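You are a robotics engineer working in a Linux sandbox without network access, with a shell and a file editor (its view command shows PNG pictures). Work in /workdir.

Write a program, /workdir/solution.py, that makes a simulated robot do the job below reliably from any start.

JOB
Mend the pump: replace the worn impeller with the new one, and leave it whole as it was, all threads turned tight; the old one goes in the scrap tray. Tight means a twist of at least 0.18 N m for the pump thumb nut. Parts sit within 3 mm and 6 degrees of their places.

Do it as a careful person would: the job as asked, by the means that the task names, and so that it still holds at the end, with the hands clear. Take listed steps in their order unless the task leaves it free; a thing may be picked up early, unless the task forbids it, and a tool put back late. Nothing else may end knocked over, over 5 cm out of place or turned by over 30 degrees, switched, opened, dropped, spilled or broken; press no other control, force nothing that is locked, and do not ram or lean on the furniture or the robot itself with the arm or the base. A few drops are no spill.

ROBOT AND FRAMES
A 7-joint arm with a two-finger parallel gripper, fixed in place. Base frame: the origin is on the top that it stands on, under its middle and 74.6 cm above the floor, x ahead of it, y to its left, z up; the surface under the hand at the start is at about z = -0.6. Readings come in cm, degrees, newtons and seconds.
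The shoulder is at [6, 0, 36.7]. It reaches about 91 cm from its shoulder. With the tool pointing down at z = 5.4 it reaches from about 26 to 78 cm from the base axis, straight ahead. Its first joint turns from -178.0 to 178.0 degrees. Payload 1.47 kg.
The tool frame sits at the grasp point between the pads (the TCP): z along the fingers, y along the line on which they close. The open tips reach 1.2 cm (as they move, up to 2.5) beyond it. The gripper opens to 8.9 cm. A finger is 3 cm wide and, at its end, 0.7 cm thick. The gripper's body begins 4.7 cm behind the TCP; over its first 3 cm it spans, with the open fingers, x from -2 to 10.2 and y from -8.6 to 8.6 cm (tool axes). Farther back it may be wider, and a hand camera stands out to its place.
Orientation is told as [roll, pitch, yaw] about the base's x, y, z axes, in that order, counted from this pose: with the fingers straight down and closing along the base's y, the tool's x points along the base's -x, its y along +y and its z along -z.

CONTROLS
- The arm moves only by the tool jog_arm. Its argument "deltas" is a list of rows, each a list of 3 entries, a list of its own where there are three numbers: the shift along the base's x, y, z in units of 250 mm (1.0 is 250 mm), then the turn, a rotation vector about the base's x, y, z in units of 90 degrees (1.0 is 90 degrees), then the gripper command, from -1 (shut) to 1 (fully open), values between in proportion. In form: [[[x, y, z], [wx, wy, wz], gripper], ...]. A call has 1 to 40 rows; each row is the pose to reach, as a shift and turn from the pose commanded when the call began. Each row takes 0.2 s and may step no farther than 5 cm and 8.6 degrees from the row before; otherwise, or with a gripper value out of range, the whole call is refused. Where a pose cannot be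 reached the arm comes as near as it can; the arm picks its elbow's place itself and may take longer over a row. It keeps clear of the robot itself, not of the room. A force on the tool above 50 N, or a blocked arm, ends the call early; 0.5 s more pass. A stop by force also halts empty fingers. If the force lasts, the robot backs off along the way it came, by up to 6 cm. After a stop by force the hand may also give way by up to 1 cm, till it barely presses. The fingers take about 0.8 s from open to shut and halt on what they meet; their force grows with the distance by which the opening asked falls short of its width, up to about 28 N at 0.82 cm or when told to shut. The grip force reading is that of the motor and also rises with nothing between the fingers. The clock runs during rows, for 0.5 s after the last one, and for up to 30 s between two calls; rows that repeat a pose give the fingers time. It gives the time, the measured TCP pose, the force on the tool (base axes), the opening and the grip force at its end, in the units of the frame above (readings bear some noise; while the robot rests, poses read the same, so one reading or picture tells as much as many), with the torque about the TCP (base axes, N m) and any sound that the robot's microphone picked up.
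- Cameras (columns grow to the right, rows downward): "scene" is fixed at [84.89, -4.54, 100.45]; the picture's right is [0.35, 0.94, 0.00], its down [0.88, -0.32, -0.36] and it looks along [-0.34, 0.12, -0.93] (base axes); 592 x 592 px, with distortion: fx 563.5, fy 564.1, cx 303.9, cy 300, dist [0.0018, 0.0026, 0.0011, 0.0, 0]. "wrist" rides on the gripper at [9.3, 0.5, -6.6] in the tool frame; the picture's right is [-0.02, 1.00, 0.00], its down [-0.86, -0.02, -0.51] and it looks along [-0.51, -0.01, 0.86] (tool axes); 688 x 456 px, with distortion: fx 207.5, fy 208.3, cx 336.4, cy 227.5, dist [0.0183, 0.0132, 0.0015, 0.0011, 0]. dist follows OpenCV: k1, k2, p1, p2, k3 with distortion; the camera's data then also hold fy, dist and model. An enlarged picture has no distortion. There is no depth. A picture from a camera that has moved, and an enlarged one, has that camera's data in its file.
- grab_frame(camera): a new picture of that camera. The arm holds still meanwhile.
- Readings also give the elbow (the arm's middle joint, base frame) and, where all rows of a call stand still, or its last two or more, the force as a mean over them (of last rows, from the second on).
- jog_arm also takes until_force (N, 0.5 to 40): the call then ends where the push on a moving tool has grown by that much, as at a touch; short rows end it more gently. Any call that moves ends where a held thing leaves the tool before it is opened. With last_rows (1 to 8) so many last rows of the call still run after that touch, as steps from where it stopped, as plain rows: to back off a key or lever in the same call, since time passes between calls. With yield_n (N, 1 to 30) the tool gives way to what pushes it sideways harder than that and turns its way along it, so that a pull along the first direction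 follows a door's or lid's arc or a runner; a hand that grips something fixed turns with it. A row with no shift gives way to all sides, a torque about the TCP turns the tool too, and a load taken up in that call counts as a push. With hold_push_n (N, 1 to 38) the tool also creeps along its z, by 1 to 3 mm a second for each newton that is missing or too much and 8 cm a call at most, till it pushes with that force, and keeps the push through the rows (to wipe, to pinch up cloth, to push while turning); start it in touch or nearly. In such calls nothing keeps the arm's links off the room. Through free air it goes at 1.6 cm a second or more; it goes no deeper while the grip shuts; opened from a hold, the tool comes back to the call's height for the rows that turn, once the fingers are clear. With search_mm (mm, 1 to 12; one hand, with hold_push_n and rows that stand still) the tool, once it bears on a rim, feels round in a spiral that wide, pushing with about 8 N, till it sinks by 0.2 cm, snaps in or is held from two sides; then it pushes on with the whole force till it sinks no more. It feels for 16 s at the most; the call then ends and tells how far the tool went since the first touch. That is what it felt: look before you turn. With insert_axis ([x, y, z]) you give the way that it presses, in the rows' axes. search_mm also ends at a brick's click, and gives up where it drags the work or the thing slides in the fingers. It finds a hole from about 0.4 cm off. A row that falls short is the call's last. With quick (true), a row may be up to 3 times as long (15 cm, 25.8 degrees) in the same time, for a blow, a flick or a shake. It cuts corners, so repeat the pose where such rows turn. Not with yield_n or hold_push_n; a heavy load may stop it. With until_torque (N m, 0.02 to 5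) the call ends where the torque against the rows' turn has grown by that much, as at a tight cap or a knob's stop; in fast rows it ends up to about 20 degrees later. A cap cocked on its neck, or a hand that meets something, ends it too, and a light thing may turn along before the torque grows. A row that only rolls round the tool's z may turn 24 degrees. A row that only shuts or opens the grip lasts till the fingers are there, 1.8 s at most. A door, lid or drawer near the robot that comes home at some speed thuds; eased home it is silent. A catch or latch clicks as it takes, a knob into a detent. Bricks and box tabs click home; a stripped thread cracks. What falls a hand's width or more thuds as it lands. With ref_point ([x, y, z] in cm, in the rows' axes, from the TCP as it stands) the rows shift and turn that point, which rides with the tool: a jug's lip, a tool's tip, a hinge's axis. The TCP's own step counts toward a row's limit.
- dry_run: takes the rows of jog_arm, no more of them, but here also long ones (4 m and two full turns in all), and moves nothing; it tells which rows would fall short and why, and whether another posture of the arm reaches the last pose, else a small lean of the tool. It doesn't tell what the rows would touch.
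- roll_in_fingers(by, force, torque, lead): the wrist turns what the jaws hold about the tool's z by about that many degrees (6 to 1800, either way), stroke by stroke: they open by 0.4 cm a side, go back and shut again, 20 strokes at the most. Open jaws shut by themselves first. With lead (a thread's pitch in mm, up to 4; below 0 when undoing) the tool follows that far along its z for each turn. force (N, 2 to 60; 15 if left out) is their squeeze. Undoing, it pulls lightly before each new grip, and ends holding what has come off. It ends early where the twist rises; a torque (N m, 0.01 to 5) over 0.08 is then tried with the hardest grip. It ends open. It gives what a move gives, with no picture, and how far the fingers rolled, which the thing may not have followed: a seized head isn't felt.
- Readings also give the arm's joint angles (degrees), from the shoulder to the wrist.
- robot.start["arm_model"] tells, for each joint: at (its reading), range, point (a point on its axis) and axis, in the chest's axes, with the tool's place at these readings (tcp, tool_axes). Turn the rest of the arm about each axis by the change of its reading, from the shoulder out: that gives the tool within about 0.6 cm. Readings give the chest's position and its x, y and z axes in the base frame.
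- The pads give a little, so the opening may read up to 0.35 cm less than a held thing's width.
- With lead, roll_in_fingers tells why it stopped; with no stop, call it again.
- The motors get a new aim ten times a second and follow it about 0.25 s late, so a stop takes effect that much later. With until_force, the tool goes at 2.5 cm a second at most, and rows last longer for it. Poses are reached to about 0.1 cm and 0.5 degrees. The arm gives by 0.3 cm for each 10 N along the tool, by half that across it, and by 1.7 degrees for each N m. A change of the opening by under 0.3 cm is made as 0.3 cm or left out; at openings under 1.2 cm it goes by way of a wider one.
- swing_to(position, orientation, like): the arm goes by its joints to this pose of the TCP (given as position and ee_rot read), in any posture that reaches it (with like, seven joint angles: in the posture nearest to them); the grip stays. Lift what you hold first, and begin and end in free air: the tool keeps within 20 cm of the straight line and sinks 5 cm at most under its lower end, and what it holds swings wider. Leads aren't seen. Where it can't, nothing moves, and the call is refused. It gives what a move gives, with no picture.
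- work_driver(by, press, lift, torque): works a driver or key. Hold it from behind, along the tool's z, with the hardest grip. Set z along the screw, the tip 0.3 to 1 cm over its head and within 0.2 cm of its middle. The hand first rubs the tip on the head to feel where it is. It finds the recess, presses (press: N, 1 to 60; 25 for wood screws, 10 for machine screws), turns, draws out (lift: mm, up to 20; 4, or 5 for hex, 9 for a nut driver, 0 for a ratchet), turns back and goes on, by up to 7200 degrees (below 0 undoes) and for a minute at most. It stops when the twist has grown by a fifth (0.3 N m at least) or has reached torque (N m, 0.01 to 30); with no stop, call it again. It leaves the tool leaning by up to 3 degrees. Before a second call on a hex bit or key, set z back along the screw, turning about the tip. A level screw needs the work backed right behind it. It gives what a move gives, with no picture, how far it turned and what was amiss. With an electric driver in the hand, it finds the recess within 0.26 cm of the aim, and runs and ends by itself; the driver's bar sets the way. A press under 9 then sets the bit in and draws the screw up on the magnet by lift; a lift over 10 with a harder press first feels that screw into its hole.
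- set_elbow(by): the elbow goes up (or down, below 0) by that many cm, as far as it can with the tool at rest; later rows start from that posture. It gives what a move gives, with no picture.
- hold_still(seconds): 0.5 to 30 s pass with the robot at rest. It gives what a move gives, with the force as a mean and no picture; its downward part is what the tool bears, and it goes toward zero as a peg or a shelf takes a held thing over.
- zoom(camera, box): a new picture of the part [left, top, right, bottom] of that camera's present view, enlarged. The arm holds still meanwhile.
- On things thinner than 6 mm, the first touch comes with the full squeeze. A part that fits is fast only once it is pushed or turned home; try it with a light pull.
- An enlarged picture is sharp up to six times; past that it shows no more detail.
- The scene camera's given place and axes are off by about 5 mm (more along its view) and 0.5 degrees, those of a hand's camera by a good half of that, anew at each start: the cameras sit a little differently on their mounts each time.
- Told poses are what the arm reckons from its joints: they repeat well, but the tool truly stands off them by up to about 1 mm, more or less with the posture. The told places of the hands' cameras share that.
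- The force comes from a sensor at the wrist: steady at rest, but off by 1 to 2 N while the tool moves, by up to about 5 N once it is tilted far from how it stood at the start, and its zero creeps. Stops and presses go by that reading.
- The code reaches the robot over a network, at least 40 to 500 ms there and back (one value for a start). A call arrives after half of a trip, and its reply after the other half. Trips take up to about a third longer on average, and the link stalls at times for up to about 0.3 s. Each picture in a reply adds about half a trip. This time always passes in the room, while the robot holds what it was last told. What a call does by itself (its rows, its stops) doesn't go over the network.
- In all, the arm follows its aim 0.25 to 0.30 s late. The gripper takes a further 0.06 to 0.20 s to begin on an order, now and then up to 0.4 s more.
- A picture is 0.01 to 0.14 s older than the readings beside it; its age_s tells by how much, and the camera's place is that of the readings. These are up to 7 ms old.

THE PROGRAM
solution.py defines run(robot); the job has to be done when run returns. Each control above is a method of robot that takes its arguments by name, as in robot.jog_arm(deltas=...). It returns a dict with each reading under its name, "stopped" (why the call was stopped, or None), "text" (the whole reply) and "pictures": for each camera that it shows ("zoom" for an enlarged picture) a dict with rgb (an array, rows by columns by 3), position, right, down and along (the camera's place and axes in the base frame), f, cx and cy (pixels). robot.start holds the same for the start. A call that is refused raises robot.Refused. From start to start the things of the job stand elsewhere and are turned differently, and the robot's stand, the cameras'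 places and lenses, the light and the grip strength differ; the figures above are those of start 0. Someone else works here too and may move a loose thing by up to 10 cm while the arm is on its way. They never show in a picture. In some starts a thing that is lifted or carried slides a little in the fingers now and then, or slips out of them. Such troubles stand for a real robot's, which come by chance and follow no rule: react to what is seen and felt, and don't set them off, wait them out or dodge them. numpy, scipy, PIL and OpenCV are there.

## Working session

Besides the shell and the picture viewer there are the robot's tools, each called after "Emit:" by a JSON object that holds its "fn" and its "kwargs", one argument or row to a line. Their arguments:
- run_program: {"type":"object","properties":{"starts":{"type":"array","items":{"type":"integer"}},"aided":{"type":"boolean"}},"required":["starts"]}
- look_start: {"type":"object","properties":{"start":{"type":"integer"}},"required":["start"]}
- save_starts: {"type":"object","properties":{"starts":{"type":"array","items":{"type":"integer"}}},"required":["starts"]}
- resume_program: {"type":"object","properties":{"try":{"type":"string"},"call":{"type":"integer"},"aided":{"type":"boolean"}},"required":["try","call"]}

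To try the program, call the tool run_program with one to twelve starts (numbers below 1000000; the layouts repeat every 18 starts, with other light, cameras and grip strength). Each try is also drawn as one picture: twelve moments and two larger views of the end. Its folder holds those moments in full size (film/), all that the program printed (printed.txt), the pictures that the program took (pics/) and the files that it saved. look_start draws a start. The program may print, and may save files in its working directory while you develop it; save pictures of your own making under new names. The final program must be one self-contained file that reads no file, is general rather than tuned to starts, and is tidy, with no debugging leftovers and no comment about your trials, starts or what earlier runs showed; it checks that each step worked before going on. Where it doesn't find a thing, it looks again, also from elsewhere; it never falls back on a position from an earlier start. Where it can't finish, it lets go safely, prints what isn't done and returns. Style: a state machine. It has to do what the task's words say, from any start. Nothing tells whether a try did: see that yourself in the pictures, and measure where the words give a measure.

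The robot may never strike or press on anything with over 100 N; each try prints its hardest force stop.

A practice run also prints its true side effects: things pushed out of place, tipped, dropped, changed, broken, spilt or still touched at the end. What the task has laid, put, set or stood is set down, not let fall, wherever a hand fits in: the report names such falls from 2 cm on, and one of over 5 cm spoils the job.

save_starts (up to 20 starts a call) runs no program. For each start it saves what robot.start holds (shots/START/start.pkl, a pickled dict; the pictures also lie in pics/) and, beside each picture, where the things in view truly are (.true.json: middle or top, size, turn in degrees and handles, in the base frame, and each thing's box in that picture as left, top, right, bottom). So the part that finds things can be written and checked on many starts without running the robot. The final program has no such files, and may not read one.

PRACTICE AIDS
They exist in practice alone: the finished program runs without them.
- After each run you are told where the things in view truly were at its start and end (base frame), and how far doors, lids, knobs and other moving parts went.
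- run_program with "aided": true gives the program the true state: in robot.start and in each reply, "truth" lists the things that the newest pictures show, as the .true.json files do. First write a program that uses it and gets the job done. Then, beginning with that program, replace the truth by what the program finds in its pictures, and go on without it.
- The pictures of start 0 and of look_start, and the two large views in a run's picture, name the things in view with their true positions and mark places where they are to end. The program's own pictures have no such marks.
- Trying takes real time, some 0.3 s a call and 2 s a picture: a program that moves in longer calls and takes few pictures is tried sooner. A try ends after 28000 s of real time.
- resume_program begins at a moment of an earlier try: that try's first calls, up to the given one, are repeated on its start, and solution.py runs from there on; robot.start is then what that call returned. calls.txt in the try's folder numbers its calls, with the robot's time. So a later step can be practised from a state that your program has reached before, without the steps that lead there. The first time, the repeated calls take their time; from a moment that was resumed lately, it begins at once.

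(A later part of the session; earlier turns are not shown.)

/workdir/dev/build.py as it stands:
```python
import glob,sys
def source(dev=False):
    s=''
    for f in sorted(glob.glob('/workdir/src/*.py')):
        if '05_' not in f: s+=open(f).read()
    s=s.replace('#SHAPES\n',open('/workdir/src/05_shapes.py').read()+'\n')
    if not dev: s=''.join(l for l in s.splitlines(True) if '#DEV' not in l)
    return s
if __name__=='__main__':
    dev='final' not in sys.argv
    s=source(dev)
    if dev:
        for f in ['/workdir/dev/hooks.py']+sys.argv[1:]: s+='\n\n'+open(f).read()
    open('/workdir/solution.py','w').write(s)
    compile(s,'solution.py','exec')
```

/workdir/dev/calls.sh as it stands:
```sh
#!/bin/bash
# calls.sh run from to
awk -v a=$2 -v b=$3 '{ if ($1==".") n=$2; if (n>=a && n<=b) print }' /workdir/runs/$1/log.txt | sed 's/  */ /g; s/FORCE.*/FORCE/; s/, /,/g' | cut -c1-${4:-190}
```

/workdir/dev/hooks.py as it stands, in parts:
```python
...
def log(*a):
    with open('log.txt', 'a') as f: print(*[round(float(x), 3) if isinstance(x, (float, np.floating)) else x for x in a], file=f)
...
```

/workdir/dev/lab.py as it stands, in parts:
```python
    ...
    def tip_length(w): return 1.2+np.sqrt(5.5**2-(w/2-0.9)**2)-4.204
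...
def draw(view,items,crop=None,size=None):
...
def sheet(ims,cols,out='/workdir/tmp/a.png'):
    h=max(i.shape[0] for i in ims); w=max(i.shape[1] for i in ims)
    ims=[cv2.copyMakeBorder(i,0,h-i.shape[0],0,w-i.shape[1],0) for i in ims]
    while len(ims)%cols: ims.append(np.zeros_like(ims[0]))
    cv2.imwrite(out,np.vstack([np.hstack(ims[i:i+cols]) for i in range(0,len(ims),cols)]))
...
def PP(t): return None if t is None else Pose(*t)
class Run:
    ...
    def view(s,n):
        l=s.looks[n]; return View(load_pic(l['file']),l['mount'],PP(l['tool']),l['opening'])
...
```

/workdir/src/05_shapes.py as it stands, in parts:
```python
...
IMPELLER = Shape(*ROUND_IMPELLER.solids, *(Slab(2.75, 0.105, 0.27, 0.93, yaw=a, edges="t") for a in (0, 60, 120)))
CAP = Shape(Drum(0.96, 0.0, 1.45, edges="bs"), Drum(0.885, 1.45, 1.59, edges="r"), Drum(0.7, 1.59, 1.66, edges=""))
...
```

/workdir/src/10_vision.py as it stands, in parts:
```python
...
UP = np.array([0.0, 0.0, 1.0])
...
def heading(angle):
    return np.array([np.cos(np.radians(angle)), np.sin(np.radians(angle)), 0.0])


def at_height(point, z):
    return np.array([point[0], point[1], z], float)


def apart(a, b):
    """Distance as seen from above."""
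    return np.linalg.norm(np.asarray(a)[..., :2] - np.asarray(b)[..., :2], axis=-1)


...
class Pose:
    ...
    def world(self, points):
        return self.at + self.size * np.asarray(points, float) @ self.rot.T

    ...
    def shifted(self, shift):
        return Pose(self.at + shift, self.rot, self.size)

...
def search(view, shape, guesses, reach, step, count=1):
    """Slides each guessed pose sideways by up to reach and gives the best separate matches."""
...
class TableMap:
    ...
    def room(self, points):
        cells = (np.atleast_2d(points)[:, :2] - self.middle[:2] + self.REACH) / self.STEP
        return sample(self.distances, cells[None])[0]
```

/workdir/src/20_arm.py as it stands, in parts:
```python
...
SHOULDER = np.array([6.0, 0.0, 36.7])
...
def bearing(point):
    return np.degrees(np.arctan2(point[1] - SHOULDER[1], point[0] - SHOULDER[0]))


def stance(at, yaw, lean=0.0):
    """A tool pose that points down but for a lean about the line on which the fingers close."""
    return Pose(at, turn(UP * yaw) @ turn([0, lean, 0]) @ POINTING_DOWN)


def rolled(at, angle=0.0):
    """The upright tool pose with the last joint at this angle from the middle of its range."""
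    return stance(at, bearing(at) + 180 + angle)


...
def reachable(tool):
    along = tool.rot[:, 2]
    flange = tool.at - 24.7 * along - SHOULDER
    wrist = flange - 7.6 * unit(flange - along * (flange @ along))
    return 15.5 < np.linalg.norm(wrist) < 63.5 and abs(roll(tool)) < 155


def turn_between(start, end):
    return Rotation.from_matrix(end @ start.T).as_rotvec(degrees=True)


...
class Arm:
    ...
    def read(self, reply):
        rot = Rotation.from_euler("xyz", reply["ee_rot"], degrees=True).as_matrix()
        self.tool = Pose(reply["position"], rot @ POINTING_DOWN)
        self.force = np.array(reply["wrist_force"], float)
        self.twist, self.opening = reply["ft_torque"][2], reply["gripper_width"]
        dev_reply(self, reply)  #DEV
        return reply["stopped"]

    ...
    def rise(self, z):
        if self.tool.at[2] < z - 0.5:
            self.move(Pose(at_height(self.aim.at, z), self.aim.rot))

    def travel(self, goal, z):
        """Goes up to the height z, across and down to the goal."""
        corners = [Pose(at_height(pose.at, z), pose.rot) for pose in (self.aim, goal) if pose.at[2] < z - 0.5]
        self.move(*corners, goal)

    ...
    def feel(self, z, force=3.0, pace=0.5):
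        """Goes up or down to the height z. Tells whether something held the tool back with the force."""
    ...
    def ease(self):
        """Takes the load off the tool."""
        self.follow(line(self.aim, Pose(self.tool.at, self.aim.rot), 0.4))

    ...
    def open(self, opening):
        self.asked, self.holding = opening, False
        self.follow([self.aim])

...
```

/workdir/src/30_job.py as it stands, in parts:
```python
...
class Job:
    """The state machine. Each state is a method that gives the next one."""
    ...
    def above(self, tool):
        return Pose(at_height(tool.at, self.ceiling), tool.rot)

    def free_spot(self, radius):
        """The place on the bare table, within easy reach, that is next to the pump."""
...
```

```bash
cd /workdir && dev/calls.sh 012_start3 127 135; echo; dev/calls.sh 012_start5 106 114; echo; dev/calls.sh 012_start12 151 159;echo; dev/calls.sh 012_start2 432 441; echo; echo S0; grep -n 'STATE fetch new' runs/012_start0/log.txt; awk '/STATE fetch new/{f=1} f' runs/012_start0/log.txt | head -48 | sed 's/  */ /g; s/FORCE.*/FORCE/; s/, /,/g' | cut -c1-170
```

```text
 . 127 230.6 strain<on_thread [56.29,25.54,12.52] [0.4,0.1,-18.1] F [0.3,-0.5,-0.7] T 0.01 w 2.44
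 . 128 231.6 strain<on_thread [56.29,25.56,12.59] [0.4,0.1,-18.1] F [0.1,-0.5,-0.8] T 0.0 w 2.44
 . 129 232.7 strain<on_thread [56.27,25.54,12.8] [0.4,0.1,-18.1] F [0.0,-0.2,-0.6] T 0.0 w 2.44
STATE park thumb nut call 129 t 232.7
 . 130 233.9 move<rise [56.31,25.5,19.71] [0.1,-0.1,-18.0] F [0.0,-0.1,-0.1] T 0.0 w 0.0 heard: thud stopped in row 3: the held thing left the tool; the commanded pose is now the measured on
 . 131 235.3 move<rise [56.31,25.5,19.71] [0.1,-0.1,-18.0] F [-0.1,-0.4,-0.1] T 0.0 w 0.0
STATE regroup thumb nut call 131 t 235.3
 . 132 237.0 open<regroup [56.31,25.51,19.7] [0.1,-0.1,-18.0] F [0.0,-0.2,-0.2] T 0.0 w 3.4
STATE choose thumb nut call 132 t 237.0
STATE find_lost thumb nut call 132 t 237.0
 . 134 242.1 move<travel [51.87,23.23,19.73] [0.2,-0.1,-152.9] F [0.2,-0.3,0.2] T 0.0 w 3.4
STATE give_up thumb nut call 135 t 242.1

 . 106 199.8 strain<on_thread [45.47,13.87,13.1] [-0.1,0.0,-25.8] F [0.0,0.8,-1.0] T 0.01 w 2.48
 . 107 200.8 strain<on_thread [45.47,13.81,13.2] [-0.1,0.0,-25.9] F [-0.2,0.6,-0.9] T 0.01 w 2.48
 . 108 202.0 strain<on_thread [45.42,13.93,13.38] [-0.1,0.0,-25.8] F [-0.1,0.4,-0.7] T 0.01 w 2.48
STATE park thumb nut call 108 t 202.0
 . 109 203.3 move<rise [45.37,13.82,19.97] [-0.1,0.0,-25.9] F [0.3,0.7,-0.3] T 0.02 w 0.0 stopped in row 3: the held thing left the tool; the commanded pose is now the measured one
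 . 110 204.8 move<rise [45.38,13.82,19.95] [-0.1,0.0,-25.9] F [0.1,0.6,-0.3] T 0.01 w 0.0
STATE regroup thumb nut call 110 t 204.8
 . 111 206.2 open<regroup [45.37,13.82,19.94] [-0.1,0.0,-25.8] F [0.2,0.8,0.0] T 0.01 w 3.39
STATE choose thumb nut call 111 t 206.2
STATE find_lost thumb nut call 111 t 206.2
 . 113 211.4 move<travel [40.7,12.22,19.95] [0.1,0.0,-160.7] F [0.0,0.6,-0.4] T 0.02 w 3.39
STATE give_up thumb nut call 114 t 211.4

 . 151 270.1 feel<take [44.19,3.59,11.82] [-0.1,-0.1,-150.0] F [0.2,0.1,-0.1] T -0.01 w 6.47
 . 152 271.8 open<grip [44.23,3.58,11.85] [-0.1,0.0,-150.0] F [0.5,-0.3,0.3] T 0.0 w 5.72
STATE pull_off cover call 152 t 271.8
 . 153 273.6 feel<pull_off [44.22,3.6,13.4] [-0.1,0.0,-150.0] F [0.3,0.0,-0.6] T -0.02 w 5.72
STATE choose cover call 153 t 273.6
STATE park cover call 153 t 273.6
 . 154 274.9 move<rise [44.18,3.62,19.67] [-0.1,0.0,-150.1] F [0.2,-0.2,0.3] T -0.01 w 2.6 stopped in row 3: the held thing left the tool; the commanded pose is now the measured one
 . 155 276.3 move<rise [44.17,3.62,19.65] [-0.1,0.0,-150.1] F [0.3,0.1,0.0] T -0.01 w 0.0
STATE regroup cover call 155 t 276.3
 . 156 277.7 open<regroup [44.17,3.62,19.64] [-0.1,0.0,-150.1] F [0.2,0.1,-0.1] T -0.01 w 6.37
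STATE choose cover call 156 t 277.7
STATE find_lost cover call 156 t 277.7
 . 158 279.4 move<travel [39.23,3.16,19.67] [-0.1,0.2,-174.3] F [0.3,0.2,0.0] T -0.01 w 6.37
STATE give_up cover call 159 t 279.4

 . 432 680.8 feel<take [51.85,33.77,2.77] [-0.2,0.0,-150.4] F [-0.4,-0.1,0.3] T 0.0 w 4.06
 . 433 682.1 open<grip [51.86,33.76,2.76] [-0.2,0.0,-150.4] F [-0.4,-0.5,0.4] T 0.01 w 2.5
 FIT 434 thumb nut held score 1.00 [51.85 33.8 -0.32] yaw 149.7 tilt 0.2 d(tool) [ 0.02 -0.03 -0.04] dyaw -0.0 TRUE [51.9,33.9,0.7] -128.0 0 [-0.2,1.5]
 FIT 434 thumb nut straight score 0.98 [51.84 33.8 -0.33] yaw 149.7 tilt 0.2 d(tool) [ 0. -0.04 -0.03] dyaw 0.0 TRUE [51.9,33.9,0.7] -128.0 0 [-0.2,1.5]
STATE offer thumb nut call 434 t 682.1
 . 435 683.6 move<travel [51.8,33.81,14.87] [-0.2,0.0,-150.3] F [-0.5,-0.3,-0.3] T -0.01 w 0.0 stopped in row 5: the held thing left the tool; the commanded pose is now the measured one
 . 436 685.1 move<travel [51.79,33.79,14.87] [-0.2,0.0,-150.4] F [-0.1,-0.2,0.5] T 0.0 w 0.0
STATE regroup thumb nut call 436 t 685.1
 . 437 686.3 open<regroup [51.78,33.8,14.87] [-0.2,0.0,-150.3] F [-0.1,-0.2,0.5] T 0.0 w 3.39
 . 438 687.5 move<rise [51.81,33.84,20.32] [-0.2,0.0,-150.4] F [-0.4,-0.3,0.4] T 0.0 w 3.39
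STATE choose thumb nut call 438 t 687.5
STATE find_lost thumb nut call 438 t 687.5
 . 440 689.0 move<travel [47.73,30.87,20.28] [-0.2,0.0,-143.7] F [-0.2,-0.3,0.3] T 0.0 w 3.39
STATE give_up thumb nut call 441 t 689.0

S0
245:STATE fetch new impeller call 203 t 358.9
267:STATE fetch new impeller call 221 t 386.9
STATE fetch new impeller call 203 t 358.9
 . 204 362.6 move<travel [28.28,18.05,19.77] [0.1,0.1,-141.2] F [-0.1,0.3,0.2] T 0.01 w 3.16
 FIT 205 new impeller far score 0.54 [31.9 21.75 -0.28] yaw 1.8 tilt 4.0 d(tool) [ 0.12 -0.58 0.36] dyaw 1.8 TRUE [31.9,21.7,1.0] -60.0 12 [-0.8,2.9]
 . 206 365.6 move<travel [31.96,21.9,6.99] [0.2,-0.2,-163.3] F [0.2,0.2,0.2] T 0.02 w 3.16
 FIT 207 new impeller near score 0.72 [31.9 21.47 -0.02] yaw 4.4 tilt 11.5 d(tool) [-0.08 0.27 -0.26] dyaw 2.6 TRUE [31.9,21.7,1.0] -60.0 12 [-0.8,2.9]
 . 208 366.9 move<settle [31.83,21.69,6.97] [-0.2,0.0,-163.2] F [0.1,0.3,0.2] T 0.01 w 3.16
 . 209 368.0 move<settle [31.85,21.69,6.98] [-0.2,0.0,-163.2] F [0.2,0.3,0.3] T 0.01 w 3.16
 . 210 370.1 feel<take [31.93,21.65,3.64] [-0.1,0.1,-163.3] F [-1.3,0.1,4.8] T -0.02 w 3.2
 . 211 371.3 open<grip [31.94,21.7,3.7] [0.1,0.2,-163.5] F [-0.3,-0.1,6.7] T 0.01 w 1.72
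 FIT 212 new impeller held score 0.45 [31.95 21.61 0.02] yaw 3.0 tilt 4.6 d(tool) [ 0.09 0.08 -0.04] dyaw -1.5 TRUE [32.0,21.7,1.2] -62.0 1 [0.1,2.4]
STATE park new impeller call 212 t 371.3
 . 213 373.5 move<rise [31.9,21.69,19.87] [0.0,-0.1,-163.1] F [-0.1,0.3,-0.2] T 0.0 w 1.68
 FIT 214 new impeller held score 0.51 [31.97 21.7 16.36] yaw 1.4 tilt 4.6 d(tool) [ 0.1 -0.08 -0.17] dyaw -2.0 TRUE [32.0,21.8,17.5] -58.0 1 [16.3,18.6]
 . 215 376.6 move<travel [36.8,31.07,9.26] [0.2,4.4,-135.2] F [-0.2,0.6,0.1] T 0.01 w 1.68
 . 216 379.8 feel<set_down [36.84,31.12,3.59] [0.2,4.4,-135.2] F [0.0,0.6,-0.4] T 0.0 w 1.68
 . 217 381.8 feel<set_down [36.85,31.12,3.06] [0.2,4.4,-135.2] F [0.2,0.4,0.3] T 0.02 w 1.68 stopped in row 7: FORCE
 . 218 382.9 strain<feel [36.83,31.05,3.06] [0.2,4.3,-135.2] F [-0.5,-0.1,2.9] T 0.02 w 1.68
 . 219 383.7 ease<set_down [36.82,31.05,3.06] [0.2,4.4,-135.2] F [0.3,0.4,0.8] T 0.02 w 1.68
set down at [37.08 31.28 -0.43] expected z -0.674
 . 220 385.0 open<let_go [36.82,31.04,3.06] [0.2,4.4,-135.2] F [0.3,0.3,0.2] T 0.02 w 2.56
 . 221 386.9 move<rise [36.84,31.06,19.84] [0.1,4.3,-135.2] F [0.0,0.1,0.1] T 0.01 w 2.56
STATE choose new impeller call 221 t 386.9
STATE fetch new impeller call 221 t 386.9
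 . 222 388.1 move<travel [33.54,27.67,19.85] [-0.2,0.0,-134.6] F [-0.2,0.3,0.0] T 0.01 w 3.16
 FIT 223 new impeller far score 0.87 [36.97 31.26 -0.51] yaw 33.2 tilt 0.2 d(tool) [-0.09 -0.07 -0.16] dyaw 3.8 TRUE [37.0,31.2,0.5] -27.0 0 [-0.6,1.5]
 . 224 390.7 move<travel [36.98,31.3,6.69] [-0.1,0.0,-131.9] F [-0.1,0.1,0.1] T 0.01 w 3.16
 FIT 225 new impeller near score 0.92 [36.88 31.19 -0.7 ] yaw 33.1 tilt 0.1 d(tool) [-0.12 -0.02 0.19] dyaw -0.0 TRUE [37.0,31.2,0.5] -27.0 0 [-0.6,1.5]
 . 226 392.0 move<settle [36.88,31.21,6.72] [-0.1,0.0,-132.0] F [-0.1,0.2,0.1] T 0.01 w 3.16
 . 227 394.3 feel<take [36.94,31.2,3.0] [-0.1,0.0,-132.0] F [0.0,0.2,0.2] T 0.01 w 3.16
 . 228 395.8 open<grip [36.93,31.2,3.0] [-0.1,0.0,-132.0] F [0.0,0.2,0.0] T 0.01 w 1.68
 FIT 229 new impeller held score 0.88 [36.88 31.12 -0.69] yaw 33.2 tilt 0.4 d(tool) [-0.05 0.03 -0. ] dyaw 0.1 TRUE [37.0,31.2,0.5] -27.0 0 [-0.6,1.5]
 FIT 229 new impeller straight score 0.89 [36.87 31.11 -0.69] yaw 33.1 tilt 0.1 d(tool) [-0.06 0.02 -0.01] dyaw -0.0 TRUE [37.0,31.2,0.5] -27.0 0 [-0.6,1.5]
STATE offer new impeller call 229 t 395.8
 . 230 399.1 move<travel [37.75,14.27,19.89] [0.4,-0.2,-164.7] F [0.3,0.5,-0.2] T 0.02 w 1.64
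 FIT 231 pump score 0.88 [43.87 10.28 -0.67] yaw 113.5 tilt 0.0 d(tool) [-0.14 -0.01 0. ] dyaw 0.2 TRUE [44.7,10.6,4.6] -66.0 0 [-0.6,9.8]
 . 232 404.3 move<travel [43.87,10.36,15.05] [0.1,0.0,-51.7] F [-0.1,-0.1,0.0] T 0.0 w 1.64
 FIT 233 pump near score 0.76 [43.9 10.29 -0.67] yaw 113.5 tilt 0.0 d(tool) [-0.01 0.03 0. ] dyaw 0.0 TRUE [44.7,10.6,4.6] -66.0 0 [-0.6,9.8]
 FIT 234 new impeller held score 0.79 [43.92 10.3 11.31] yaw 113.3 tilt 0.4 d(tool) [ 0.03 -0.03 0.05] dyaw -0.1 TRUE [43.9,10.4,12.5] 59.0 0 [11.4,13.6]
 FIT 234 new impeller straight score 0.79 [43.93 10.3 11.32] yaw 113.2 tilt 0.1 d(tool) [ 0.02 -0.02 0.04] dyaw -0.2 TRUE [43.9,10.4,12.5] 59.0 0 [11.4,13.6]
 . 235 405.8 move<settle [43.85,10.35,13.92] [0.1,-0.1,-51.2] F [0.0,0.3,0.3] T 0.01 w 1.64
 . 236 408.1 feel<offer [43.8,10.32,13.16] [0.0,-0.1,-51.2] F [-0.1,0.1,0.8] T 0.0 w 1.64 stopped in row 8: FORCE
 . 237 409.1 strain<feel [43.8,10.32,13.16] [0.0,-0.1,-51.2] F [-3.9,-0.5,9.5] T -0.01 w 1.64
 . 238 410.2 strain<feel [43.84,10.35,13.11] [0.0,-0.2,-51.1] F [-5.7,-2.0,18.4] T 0.01 w 1.64
 . 239 411.3 strain<feel [43.83,10.36,13.11] [0.3,-0.3,-51.1] F [-3.6,0.2,17.6] T 0.02 w 1.64
 . 240 412.4 strain<feel [43.84,10.36,13.06] [0.4,-0.4,-51.1] F [-3.3,-0.5,19.7] T 0.01 w 1.64
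 . 241 413.4 strain<feel [43.83,10.35,12.98] [0.6,-0.4,-51.1] F [-1.3,0.7,19.4] T -0.01 w 1.64
 . 242 414.5 strain<feel [43.84,10.34,12.89] [0.6,-0.5,-51.1] F [-0.9,0.3,18.2] T 0.0 w 1.64
 . 243 415.6 strain<feel [43.85,10.33,12.82] [0.6,-0.5,-51.1] F [-1.7,0.5,19.9] T 0.01 w 1.64
```

```bash
cd /workdir && cat > dev/from.sh <<'E'
#!/bin/bash
# from.sh run pattern n
awk -v p="$2" '$0~p{f=1} f' /workdir/runs/$1/log.txt | head -$3 | sed 's/  */ /g; s/FORCE.*/FORCE/; s/, /,/g; s/; the commanded.*//' | cut -c1-${4:-165}
E
chmod +x dev/from.sh; dev/from.sh 012_start2 'STATE offer new' 24; echo; dev/from.sh 012_start4 'STATE fetch new' 16; echo; for s in 0 1 2 3 4 5 6 12; do echo $s; grep ' held ' runs/012_start$s/log.txt | python3 -c "
import sys,re
for l in sys.stdin:
    m=re.search(r'FIT (\d+) (.*) held score (\S+).*tilt (\S+) d\(tool\) \[(.*?)\] dyaw (\S+)',l); d=[float(x) for x in m[5].split()]
    if max(map(abs,d))>.12 or float(m[4])>2: print('  ',m[1],m[2],m[3],'tilt',m[4],d,m[6])
"; done
```

```text
STATE offer new impeller call 229 t 386.3
 . 230 389.8 move<travel [36.71,21.34,20.3] [-0.2,-0.2,-153.5] F [0.2,-0.3,0.1] T 0.0 w 1.68
 FIT 231 pump score 0.81 [43.54 18.79 -0.2 ] yaw 13.1 tilt 0.0 d(tool) [-0.01 -0.09 0. ] dyaw -0.2 TRUE [43.4,19.4,5.0] 13.0 0 [-0.2,10.2]
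 . 232 392.4 move<travel [43.45,18.64,15.13] [0.0,0.1,-122.2] F [-0.1,-0.2,0.4] T 0.01 w 1.68
 FIT 233 pump near score 0.65 [43.53 18.72 -0.2 ] yaw 13.2 tilt 0.0 d(tool) [-0.07 0.02 -0. ] dyaw 0.0 TRUE [43.4,19.4,5.0] 13.0 0 [-0.2,10.2]
 FIT 234 new impeller held score 0.59 [43.59 19.05 11.8 ] yaw 12.3 tilt 2.9 d(tool) [ 0.22 -0.08 -0.17] dyaw -0.5 TRUE [43.5,18.6,12.6] 73.0 0 [11.5,13.7]
 FIT 234 new impeller straight score 0.47 [43.58 18.94 11.75] yaw 13.1 tilt 0.1 d(tool) [ 0.12 -0.02 -0.12] dyaw 0.2 TRUE [43.5,18.6,12.6] 73.0 0 [11.5,13.7]
 . 235 393.8 move<settle [43.35,18.44,14.0] [0.0,0.1,-122.2] F [0.1,-0.1,0.2] T 0.0 w 1.68
 . 236 395.4 feel<offer [43.43,18.43,13.75] [0.0,0.1,-122.2] F [-0.2,-0.2,0.7] T 0.0 w 1.68 stopped in row 5: FORCE
 . 237 396.4 strain<feel [43.46,18.44,13.75] [0.0,0.2,-122.2] F [-1.3,-1.1,6.5] T 0.0 w 1.68
 . 238 397.5 strain<feel [43.46,18.45,13.74] [0.1,0.4,-122.3] F [-1.2,-2.1,14.0] T 0.01 w 1.68
 . 239 398.5 strain<feel [43.49,18.44,13.68] [0.2,0.4,-122.2] F [-1.6,-3.1,17.4] T 0.01 w 1.64
 . 240 399.5 strain<feel [43.49,18.43,13.68] [0.1,0.6,-122.2] F [-1.3,-1.8,19.7] T 0.01 w 1.64
 . 241 400.6 strain<feel [43.49,18.41,13.68] [0.1,0.9,-122.2] F [-0.5,-0.4,21.1] T 0.01 w 1.64
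offer gap 3.202
 . 242 401.8 ease<offer [43.51,18.42,13.69] [0.0,0.0,-122.2] F [-0.3,-0.3,1.0] T 0.0 w 1.64
 . 243 402.8 strain<offer [43.52,18.41,13.87] [0.0,0.1,-122.2] F [-0.3,0.0,0.4] T 0.0 w 1.64
 . 244 403.9 strain<offer [43.49,18.41,14.17] [0.0,0.1,-122.2] F [-0.1,-0.1,0.0] T 0.0 w 1.64
TROUBLE the new impeller does not go in
STATE regroup new impeller call 244 t 403.9
 . 245 405.1 move<rise [43.47,18.37,20.31] [0.0,0.0,-122.2] F [-0.1,-0.2,0.1] T 0.0 w 1.64
STATE choose new impeller call 245 t 405.1
STATE park new impeller call 245 t 405.1
 FIT 246 new impeller held score 0.59 [43.63 18.77 17.01] yaw 12.0 tilt 4.6 d(tool) [ 0.11 -0.03 -0.09] dyaw -1.1 TRUE [43.5,18.4,17.8] 78.0 2 [16.6,19.0]

STATE fetch new impeller call 220 t 416.9
 . 221 420.5 move<travel [23.31,18.07,19.64] [0.0,0.0,-133.8] F [0.2,0.2,0.2] T 0.0 w 3.08
 FIT 222 new impeller far score 0.90 [19.31 14.17 -0.01] yaw 18.2 tilt 0.5 d(tool) [ 0. -0.17 -0.08] dyaw 18.2 TRUE [19.3,14.2,1.0] 18.0 0 [0.0,2.1]
 . 223 424.7 move<travel [19.33,14.4,7.36] [0.0,-5.1,-101.7] F [0.0,0.2,0.2] T 0.0 w 3.08
 FIT 224 new impeller near score 0.95 [19.29 14.17 -0.08] yaw 18.2 tilt 0.1 d(tool) [ 0. -0.01 0.07] dyaw 0.0 TRUE [19.3,14.2,1.0] 18.0 0 [0.0,2.1]
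 . 225 426.5 move<settle [19.34,14.4,7.36] [0.1,-5.0,-101.7] F [0.0,0.3,0.1] T 0.0 w 3.08
 . 226 428.0 feel<take [19.36,14.41,6.53] [0.1,-5.0,-101.8] F [0.3,0.4,0.0] T -0.01 w 3.08 out of reach,approached as far as the arm can: row 3 (row 3: the arm would
 . 227 429.5 open<grip [19.35,14.38,6.51] [0.1,-5.0,-101.8] F [0.3,0.2,-0.1] T 0.0 w 0.0
TROUBLE the fingers did not get hold of the new impeller
STATE regroup new impeller call 227 t 429.5
 . 228 430.9 open<regroup [19.35,14.38,6.51] [0.1,-5.0,-101.8] F [0.1,0.1,0.1] T -0.01 w 2.61
 . 229 433.3 move<rise [19.32,14.34,22.5] [0.1,-5.0,-101.8] F [0.1,0.3,0.1] T 0.0 w 2.61
TROUBLE the arm did not get to [19.3 14.4 19.6]
STATE regroup new impeller call 229 t 433.3
 . 230 434.4 open<regroup [19.32,14.34,22.5] [0.1,-5.0,-101.8] F [0.2,0.4,0.0] T -0.01 w 2.61
STATE choose new impeller call 230 t 434.4

0
   147 strainer 0.89 tilt 4.5 [-0.01, 0.04, 0.03] -0.1
   212 new impeller 0.45 tilt 4.6 [0.09, 0.08, -0.04] -1.5
   214 new impeller 0.51 tilt 4.6 [0.1, -0.08, -0.17] -2.0
1
   201 strainer 0.94 tilt 3.8 [0.02, 0.03, 0.03] -0.1
   302 shaft cap 0.80 tilt 4.2 [-0.09, 0.0, 0.01] 0.1
   319 shaft cap 0.88 tilt 5.4 [-0.07, 0.02, -0.01] 0.2
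   321 shaft cap 0.92 tilt 5.1 [0.08, 0.01, -0.06] 0.0
   337 shaft cap 0.82 tilt 3.0 [0.01, 0.01, -0.04] -0.0
2
   167 strainer 0.92 tilt 4.7 [-0.08, -0.03, 0.13] -0.0
   186 shaft cap 0.96 tilt 1.0 [-0.2, -0.03, 0.19] -0.0
   214 worn impeller 0.81 tilt 0.8 [-0.07, -0.05, 0.15] -0.0
   229 new impeller 0.64 tilt 1.9 [0.2, -0.03, -0.1] -0.3
   234 new impeller 0.59 tilt 2.9 [0.22, -0.08, -0.17] -0.5
   246 new impeller 0.59 tilt 4.6 [0.11, -0.03, -0.09] -1.1
   263 new impeller 0.59 tilt 2.1 [0.25, -0.03, -0.14] -0.4
   268 new impeller 0.57 tilt 2.5 [0.11, -0.05, -0.05] -0.6
   296 shaft cap 0.89 tilt 2.1 [-0.01, -0.02, 0.02] -0.0
   334 strainer 0.95 tilt 3.1 [-0.0, 0.01, -0.0] -0.0
3
4
   162 strainer 0.92 tilt 4.2 [0.0, -0.03, 0.05] -0.1
   182 shaft cap 1.00 tilt 1.2 [-0.11, -0.01, 0.17] -0.0
5
6
   177 strainer 0.93 tilt 4.0 [0.05, -0.02, 0.03] -0.0
   197 shaft cap 0.94 tilt 1.8 [-0.05, -0.0, 0.16] 0.0
   273 shaft cap 0.95 tilt 2.4 [-0.04, -0.01, 0.07] 0.1
   310 strainer 0.93 tilt 3.2 [-0.05, 0.01, 0.02] 0.0
12Traceback (most recent call last):
  File "<string>", line 4, in <module>
    m=re.search(r'FIT (\d+) (.*) held score (\S+).*tilt (\S+) d\(tool\) \[(.*?)\] dyaw (\S+)',l); d=[float(x) for x in m[5].split()]
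                                                                                                                       ~^^^
TypeError: 'NoneType' object is not subscriptable
Traceback (most recent call last):
  File "<string>", line 4, in <module>
    m=re.search(r'FIT (\d+) (.*) held score (\S+).*tilt (\S+) d\(tool\) \[(.*?)\] dyaw (\S+)',l); d=[float(x) for x in m[5].split()]
                                                                                                                       ~^^^
TypeError: 'NoneType' object is not subscriptable
Traceback (most recent call last):
  File "<string>", line 4, in <module>
    m=re.search(r'FIT (\d+) (.*) held score (\S+).*tilt (\S+) d\(tool\) \[(.*?)\] dyaw (\S+)',l); d=[float(x) for x in m[5].split()]
                                                                                                                       ~^^^
TypeError: 'NoneType' object is not subscriptable
Traceback (most recent call last):
  File "<string>", line 4, in <module>
    m=re.search(r'FIT (\d+) (.*) held score (\S+).*tilt (\S+) d\(tool\) \[(.*?)\] dyaw (\S+)',l); d=[float(x) for x in m[5].split()]
                                                                                                                       ~^^^
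TypeError: 'NoneType' object is not subscriptable
```

```bash
cd /workdir && dev/calls.sh 012_start0 243 252; for s in 1 2 6; do echo; grep -B22 -m$([ $s = 2 ] && echo 2 || echo 1) 'offer gap' runs/012_start$s/log.txt | tail -23| grep -E 'strain|feel' | sed 's/  */ /g; s/stopped.*/FORCE/; s/, /,/g' | awk '{print $5,$8,$12,$13}' ; done; cat > tmp/t5.py <<'E'
exec(open('/workdir/dev/lab.py').read())
ims=[]
for r,ns in (('012_start0',(205,207,212,214,229,234)),('012_start2',(229,234,246,263)),('012_start1',(302,319))):
    R=Run(r)
    for n in ns:
        f=[f for f in R.fits if f['n']==n][0]
        ims.append(draw(R.view(n),[(CAP if 'cap' in f['tag'] else IMPELLER,PP(f['pose']))],1.25,360))
sheet(ims[:12],4)
E
python3 tmp/t5.py
```

```text
 . 243 415.6 strain<feel [43.85,10.33,12.82] [0.6,-0.5,-51.1] F [-1.7,0.5,19.9] T 0.01 w 1.64
 . 244 416.7 strain<feel [43.82,10.33,12.7] [0.7,-0.6,-51.1] F [-0.8,0.0,20.0] T 0.0 w 1.64
 . 245 417.7 strain<feel [43.82,10.34,12.63] [0.7,-0.6,-51.1] F [-0.3,-0.2,20.0] T 0.0 w 1.64
 . 246 418.8 strain<feel [43.82,10.33,12.52] [0.7,-0.6,-51.1] F [-0.2,-0.1,20.3] T 0.01 w 1.64
offer gap 2.108
 . 247 420.1 ease<offer [43.85,10.33,12.51] [0.3,-0.3,-51.2] F [2.7,-0.4,-1.1] T 0.02 w 1.64
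 . 248 421.2 strain<offer [43.86,10.33,12.51] [0.2,-0.1,-51.2] F [2.7,0.5,-5.9] T 0.01 w 1.64
 . 249 422.9 open<let_go [43.87,10.33,12.51] [0.1,-0.1,-51.2] F [0.2,0.3,0.1] T 0.01 w 2.56
STATE press_home new impeller call 249 t 422.9
 FIT 250 new impeller seated score 0.24 [43.88 10.31 7.06] yaw 114.4 tilt 0.0 d(tool) [ 0.03 -0. -0.38] dyaw 0.8 TRUE [44.0,10.3,10.0] 60.0 0 [8.9,11.1]
TROUBLE the new impeller is not down on its seat
STATE regroup new impeller call 250 t 422.9
 . 251 424.0 open<regroup [43.87,10.33,12.51] [0.1,-0.1,-51.2] F [0.2,0.3,0.3] T 0.01 w 2.56
 . 252 425.5 move<rise [43.9,10.34,19.86] [0.2,-0.1,-51.2] F [-0.2,0.2,-0.1] T 0.01 w 2.56
STATE choose new impeller call 252 t 425.5
STATE press_home new impeller call 252 t 425.5
 FIT 253 new impeller seated score 0.21 [43.92 10.34 7.53] yaw 117.0 tilt 0.0 d(tool) [ 0.03 0.05 -0.85] dyaw 3.4 TRUE [44.0,10.3,10.0] 60.0 0 [8.9,11.1]
TROUBLE the new impeller is not down on its seat
STATE regroup new impeller call 253 t 425.5

[47.87,19.97,13.1] [-0.1,-0.4,0.4] 1.77 FORCE
[47.88,19.97,13.1] [-3.1,-1.8,7.3] 1.77 
[47.89,19.98,13.07] [-5.1,-1.5,14.2] 1.77 
[47.9,19.94,12.86] [-3.7,-1.4,14.5] 1.77 
[47.89,19.95,12.7] [-2.4,-1.0,14.3] 1.77 
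[47.89,19.97,12.44] [-2.1,-1.0,14.2] 1.77 
[47.85,19.92,12.2] [-1.1,-0.5,13.9] 1.77 
[47.84,19.93,11.99] [-0.6,-1.1,14.1] 1.77 
[47.85,19.95,11.78] [-0.6,0.3,13.6] 1.77 
[47.83,19.94,11.4] [-0.6,-0.6,13.7] 1.77 
[47.85,19.94,11.16] [-1.1,0.4,13.7] 1.77 
[47.85,19.94,10.91] [-1.0,-1.1,13.9] 1.77 
[47.83,19.96,10.71] [0.9,-0.6,13.7] 1.77 
[47.85,19.93,10.35] [-0.7,-0.2,13.8] 1.77 
[47.83,19.94,10.22] [-1.6,-1.0,16.8] 1.77 
[47.82,19.93,10.21] [-0.9,-0.8,17.9] 1.77 
[47.82,19.94,10.21] [-3.1,-1.7,22.8] 1.77 

[43.45,18.53,13.78] [-0.3,-0.3,1.1] 1.68 FORCE
[43.49,18.55,13.78] [-1.4,-1.3,6.9] 1.68 
[43.5,18.55,13.35] [1.2,0.0,5.7] 1.64 
[43.53,18.58,13.23] [-0.3,0.1,9.0] 1.64 
[43.54,18.6,12.83] [-0.9,0.1,9.2] 1.64 
[43.52,18.57,12.64] [-0.9,1.5,12.6] 1.64 
[43.54,18.66,12.37] [-0.7,-0.9,12.6] 1.64 
[43.54,18.66,12.03] [-0.6,1.4,12.2] 1.64 
[43.54,18.68,11.73] [0.7,0.5,11.6] 1.64 
[43.55,18.68,11.35] [-0.1,1.4,11.3] 1.64 
[43.53,18.69,10.87] [0.0,-0.4,8.9] 1.64 
[43.57,18.73,10.69] [-2.0,-1.1,12.7] 1.64 
[43.57,18.73,10.64] [-0.8,-1.4,17.3] 1.64 
[43.57,18.73,10.64] [-1.6,-2.1,19.6] 1.64 
[43.56,18.72,10.64] [-0.5,-0.1,20.9] 1.64 

[37.38,18.88,13.17] [-0.5,0.0,0.2] 1.68 FORCE
[37.4,18.88,13.16] [-3.2,-1.7,8.1] 1.68 
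[37.38,18.9,12.88] [-1.2,-2.0,8.3] 1.68 
[37.39,18.87,12.55] [-1.5,0.1,8.1] 1.68 
[37.36,18.87,12.24] [-0.7,-1.0,8.3] 1.68 
[37.34,18.88,11.86] [-0.2,-0.7,8.5] 1.68 
[37.37,18.87,11.48] [-0.7,-0.9,8.7] 1.68 
[37.36,18.86,11.13] [-1.5,0.5,8.5] 1.68 
[37.33,18.84,10.8] [0.3,0.4,8.4] 1.68 
[37.34,18.85,10.45] [-0.2,-1.2,8.1] 1.68 
[37.35,18.87,10.28] [-2.0,-1.9,14.8] 1.68 
[37.35,18.87,10.27] [-3.2,-2.2,18.8] 1.68 
[37.35,18.87,10.27] [-3.1,-1.5,20.4] 1.68 
```

View /workdir/tmp/a.png

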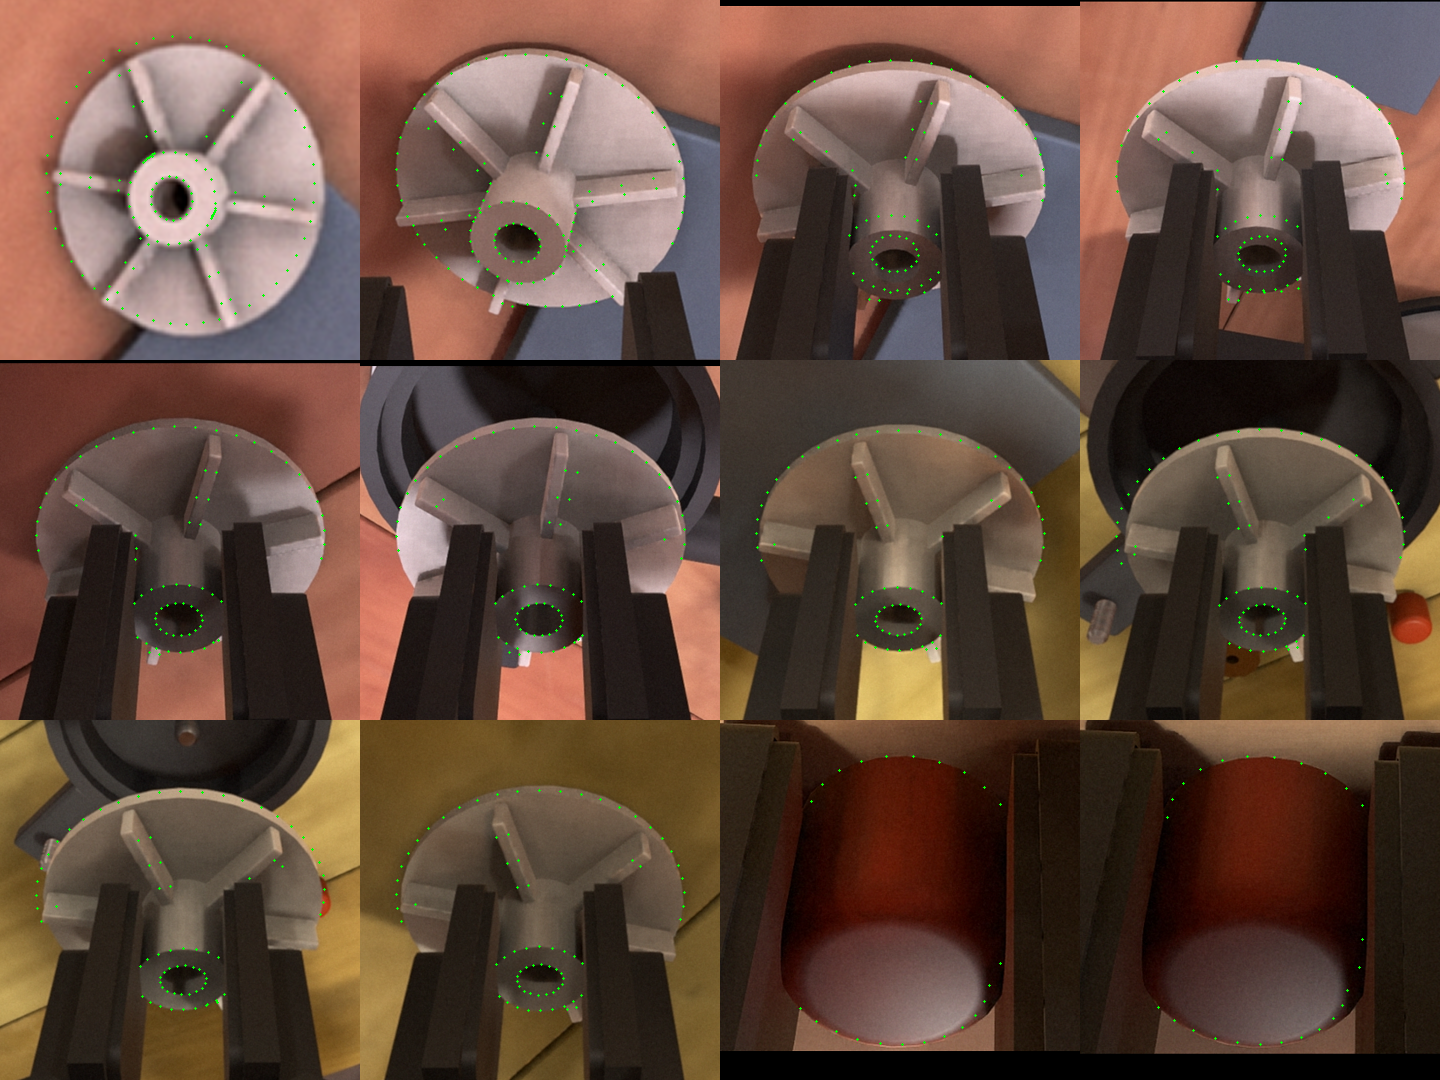

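```bash
cd /workdir && cat > tmp/t5.py <<'E'
exec(open('/workdir/dev/lab.py').read())
ims=[]
for r in ('012_start3','012_start2','012_start5','012_start12'):
    R=Run(r); n=max(R.looks); l=R.looks[n]
    print([(t['name'],t['centre'],t['tilt'],t['yaw']) for t in l['truth'] if 'nut' in t['name']])
    ims.append(draw(R.view(n),[]))
print([t for t in l['truth'] if 'nut' in t['name']][:1])
sheet(ims,2)
E
python3 tmp/t5.py; grep -h -m2 'out of reach' runs/012_start4/calls.txt | cut -c1-400; head -3 runs/012_start4/calls.txt
cat > dev/x2.py <<'E'
def exp(self):
    arm = self.arm; self.part = self.cap
    def dry(goal):
        poses = [self.above(goal), goal]
        rows = [[((p.at - arm.aim.at) / 25).tolist(), (turn_between(arm.aim.rot, p.rot) / 90).tolist(), 0.0] for p in poses]
        return self.robot.dry_run(deltas=rows)
    at = self.free_spot(8); log('spot', at, apart(at, SHOULDER))
    arm.rise(self.ceiling); arm.asked = 2.4
    arm.travel(rolled(at + UP * 20), self.ceiling)
    r = dry(rolled(at + UP * 3)); log({k: v for k, v in r.items()})
    r = dry(rolled(np.array([20., 10, 3]))); log({k: v for k, v in r.items()})
    for R in (28, 45, 60):
        for lean in (-30, 45, 60):
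            out = []
            for ro in (0, 45, 90, 135):
                p = at_height(SHOULDER + R * heading(bearing(at)), 3)
                t = stance(p, bearing(p) + 180 + ro, lean)
                out.append((ro, bool(reachable(t)), dry(t)['text'][:150]))
            log('DRY', R, lean, out)
    for lean in (0, -15, -30, -38, 15, 30, 45, 60, 68, 75):
        opts = []
        for ro in range(-150, 151, 10):
            t = stance(at + UP * 1.5, bearing(at) + 180 + ro, lean); t = t.shifted(-t.rot[:, 2] * 2.5)
            back = t.world([[0, 0, -d] for d in (8, 14, 20, 26)] + [[9, 0, -7]])
            if reachable(t): opts.append((-min(apart(back, self.pump.at).min(), 24) - min(self.table.room(back).min(), 8) + abs(ro) / 100, ro, t))
        _, ro, t = min(opts, key=lambda o: o[0])
        try:
            arm.travel(t.shifted(UP * 6), self.ceiling + 3)
            hit = arm.feel(t.at[2] - 2.5, 4, pace=0.25)
            tip = arm.tool.world(UP * tip_length(arm.opening))
            r = self.robot.hold_still(seconds=0.5)
            log('LEAN', lean, ro, hit, 'tip height', tip[2] - self.floor, 'F', arm.load, 'T', np.array(r['ft_torque']) @ arm.tool.rot, r['joint angles'])
            self.robot.grab_frame(camera='scene')
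            arm.ease(); arm.rise(self.ceiling + 3)
        except Trouble as e:
            log('LEAN', lean, e)
Job.choose = exp
E
python3 dev/build.py dev/x2.py
```

```text
[('pump thumb nut', [62.5, 37.8, 0.4], 90, 82.0), ('pump thumb nut', [44.2, 45.7, 0.1], 0, -21.0)]
[('pump thumb nut', [37.0, 17.2, 10.3], 0, -119.0), ('pump thumb nut', [47.2, 31.8, 0.7], 180, -18.0)]
[('pump thumb nut', [28.4, 30.3, 0.4], 0, -43.0), ('pump thumb nut', [45.5, 13.8, 10.5], 0, 46.0)]
[('pump thumb nut', [32.2, -7.3, 0.0], 0, 158.0), ('pump thumb nut', [50.3, 19.9, 0.0], 0, -67.0)]
[{'name': 'pump thumb nut', 'centre': [32.2, -7.3, 0.0], 'size': [2.8, 2.8, 1.8], 'yaw': 158.0, 'tilt': 0, 'foot_top_z': [-0.9, 0.9]}]
1 1.6 s jog_arm
2 5.4 s swing_to
3 5.8 s grab_frame
```

View /workdir/tmp/a.png

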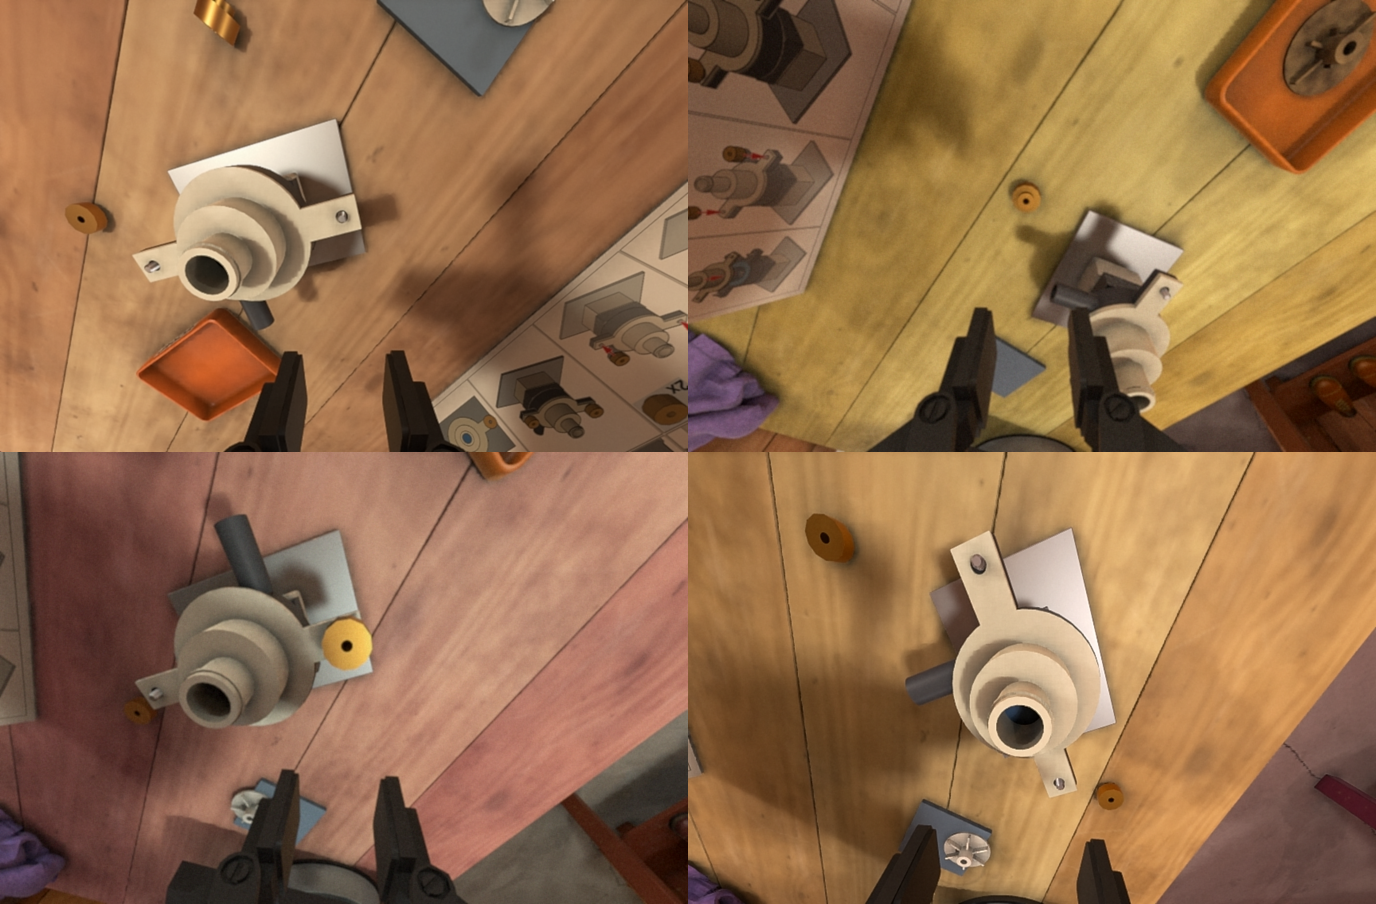

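Emit:
{"fn": "run_program", "kwargs": {
  "starts": [7,12],
  "aided": true
}}

```text
start 7: the program ran to its end; ended at 185 s after 128 calls; force stops 0; side effects: none; picture: runs/013_start7/film.png
truly, at the start (base frame, cm): drain pump middle [52.5, 13.7, 4.7], turned -12.0 degrees; new impeller middle [24.7, 14.8, 1.4], turned 117.0 degrees; lint strainer middle [52.3, 12.9, 9.7], turned -12.0 degrees; pump cover middle [52.3, 12.9, 11.7], turned -12.0 degrees; pump thumb nut middle [45.8, 14.3, 10.1], turned -5.0 degrees; pump thumb nut middle [58.9, 11.5, 10.1], turned 27.0 degrees; drainer scrap top [76.4, 20.9, 0.0], turned -3.0 degrees
truly, at the end (base frame, cm): drain pump middle [52.5, 13.7, 4.7], turned -12.0 degrees; new impeller middle [24.7, 14.8, 1.4], turned 117.0 degrees; lint strainer middle [52.3, 12.9, 9.7], turned -12.0 degrees; pump cover middle [52.4, 12.9, 11.7], turned -12.0 degrees; pump thumb nut middle [45.8, 14.3, 10.1], turned -5.0 degrees; pump thumb nut middle [58.9, 11.5, 10.1], turned 27.0 degrees; drainer scrap top [76.4, 20.9, 0.0], turned -3.0 degrees; pump leaflet middle [42.4, 54.4, 12.8], turned 6.0 degrees; spare part board middle [24.2, 16.1, 0.0], turned 35.0 degrees

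start 12: the program ran to its end; ended at 207 s after 150 calls; force stops 0; side effects: pressed on job table with the arm or base; picture: runs/013_start12/film.png
truly, at the start (base frame, cm): drain pump middle [44.8, 4.5, 4.4], turned 32.0 degrees; new impeller middle [20.4, 7.8, 1.0], turned -123.0 degrees; lint strainer middle [45.2, 3.8, 9.6], turned 32.0 degrees; pump cover middle [45.2, 3.8, 11.6], turned 32.0 degrees; pump thumb nut middle [39.3, 0.1, 9.9], turned 32.0 degrees; pump thumb nut middle [51.1, 7.4, 9.9], turned 32.0 degrees; drainer scrap top [69.5, 8.9, -0.5], turned -36.0 degrees; spare part board middle [20.9, 10.9, -0.5], turned -20.0 degrees
truly, at the end (base frame, cm): drain pump middle [44.8, 4.5, 4.4], turned 32.0 degrees; lint strainer middle [45.2, 3.8, 9.6], turned 32.0 degrees; pump cover middle [45.2, 3.8, 11.6], turned 32.0 degrees; pump thumb nut middle [39.3, 0.1, 9.9], turned 32.0 degrees; pump thumb nut middle [51.1, 7.4, 9.9], turned 32.0 degrees; drainer scrap top [69.5, 8.9, -0.5], turned -36.0 degrees; scrap tray middle [69.5, 8.9, 0.6], turned -36.0 degrees; spare part board middle [20.9, 10.9, -0.5], turned -20.0 degrees
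```

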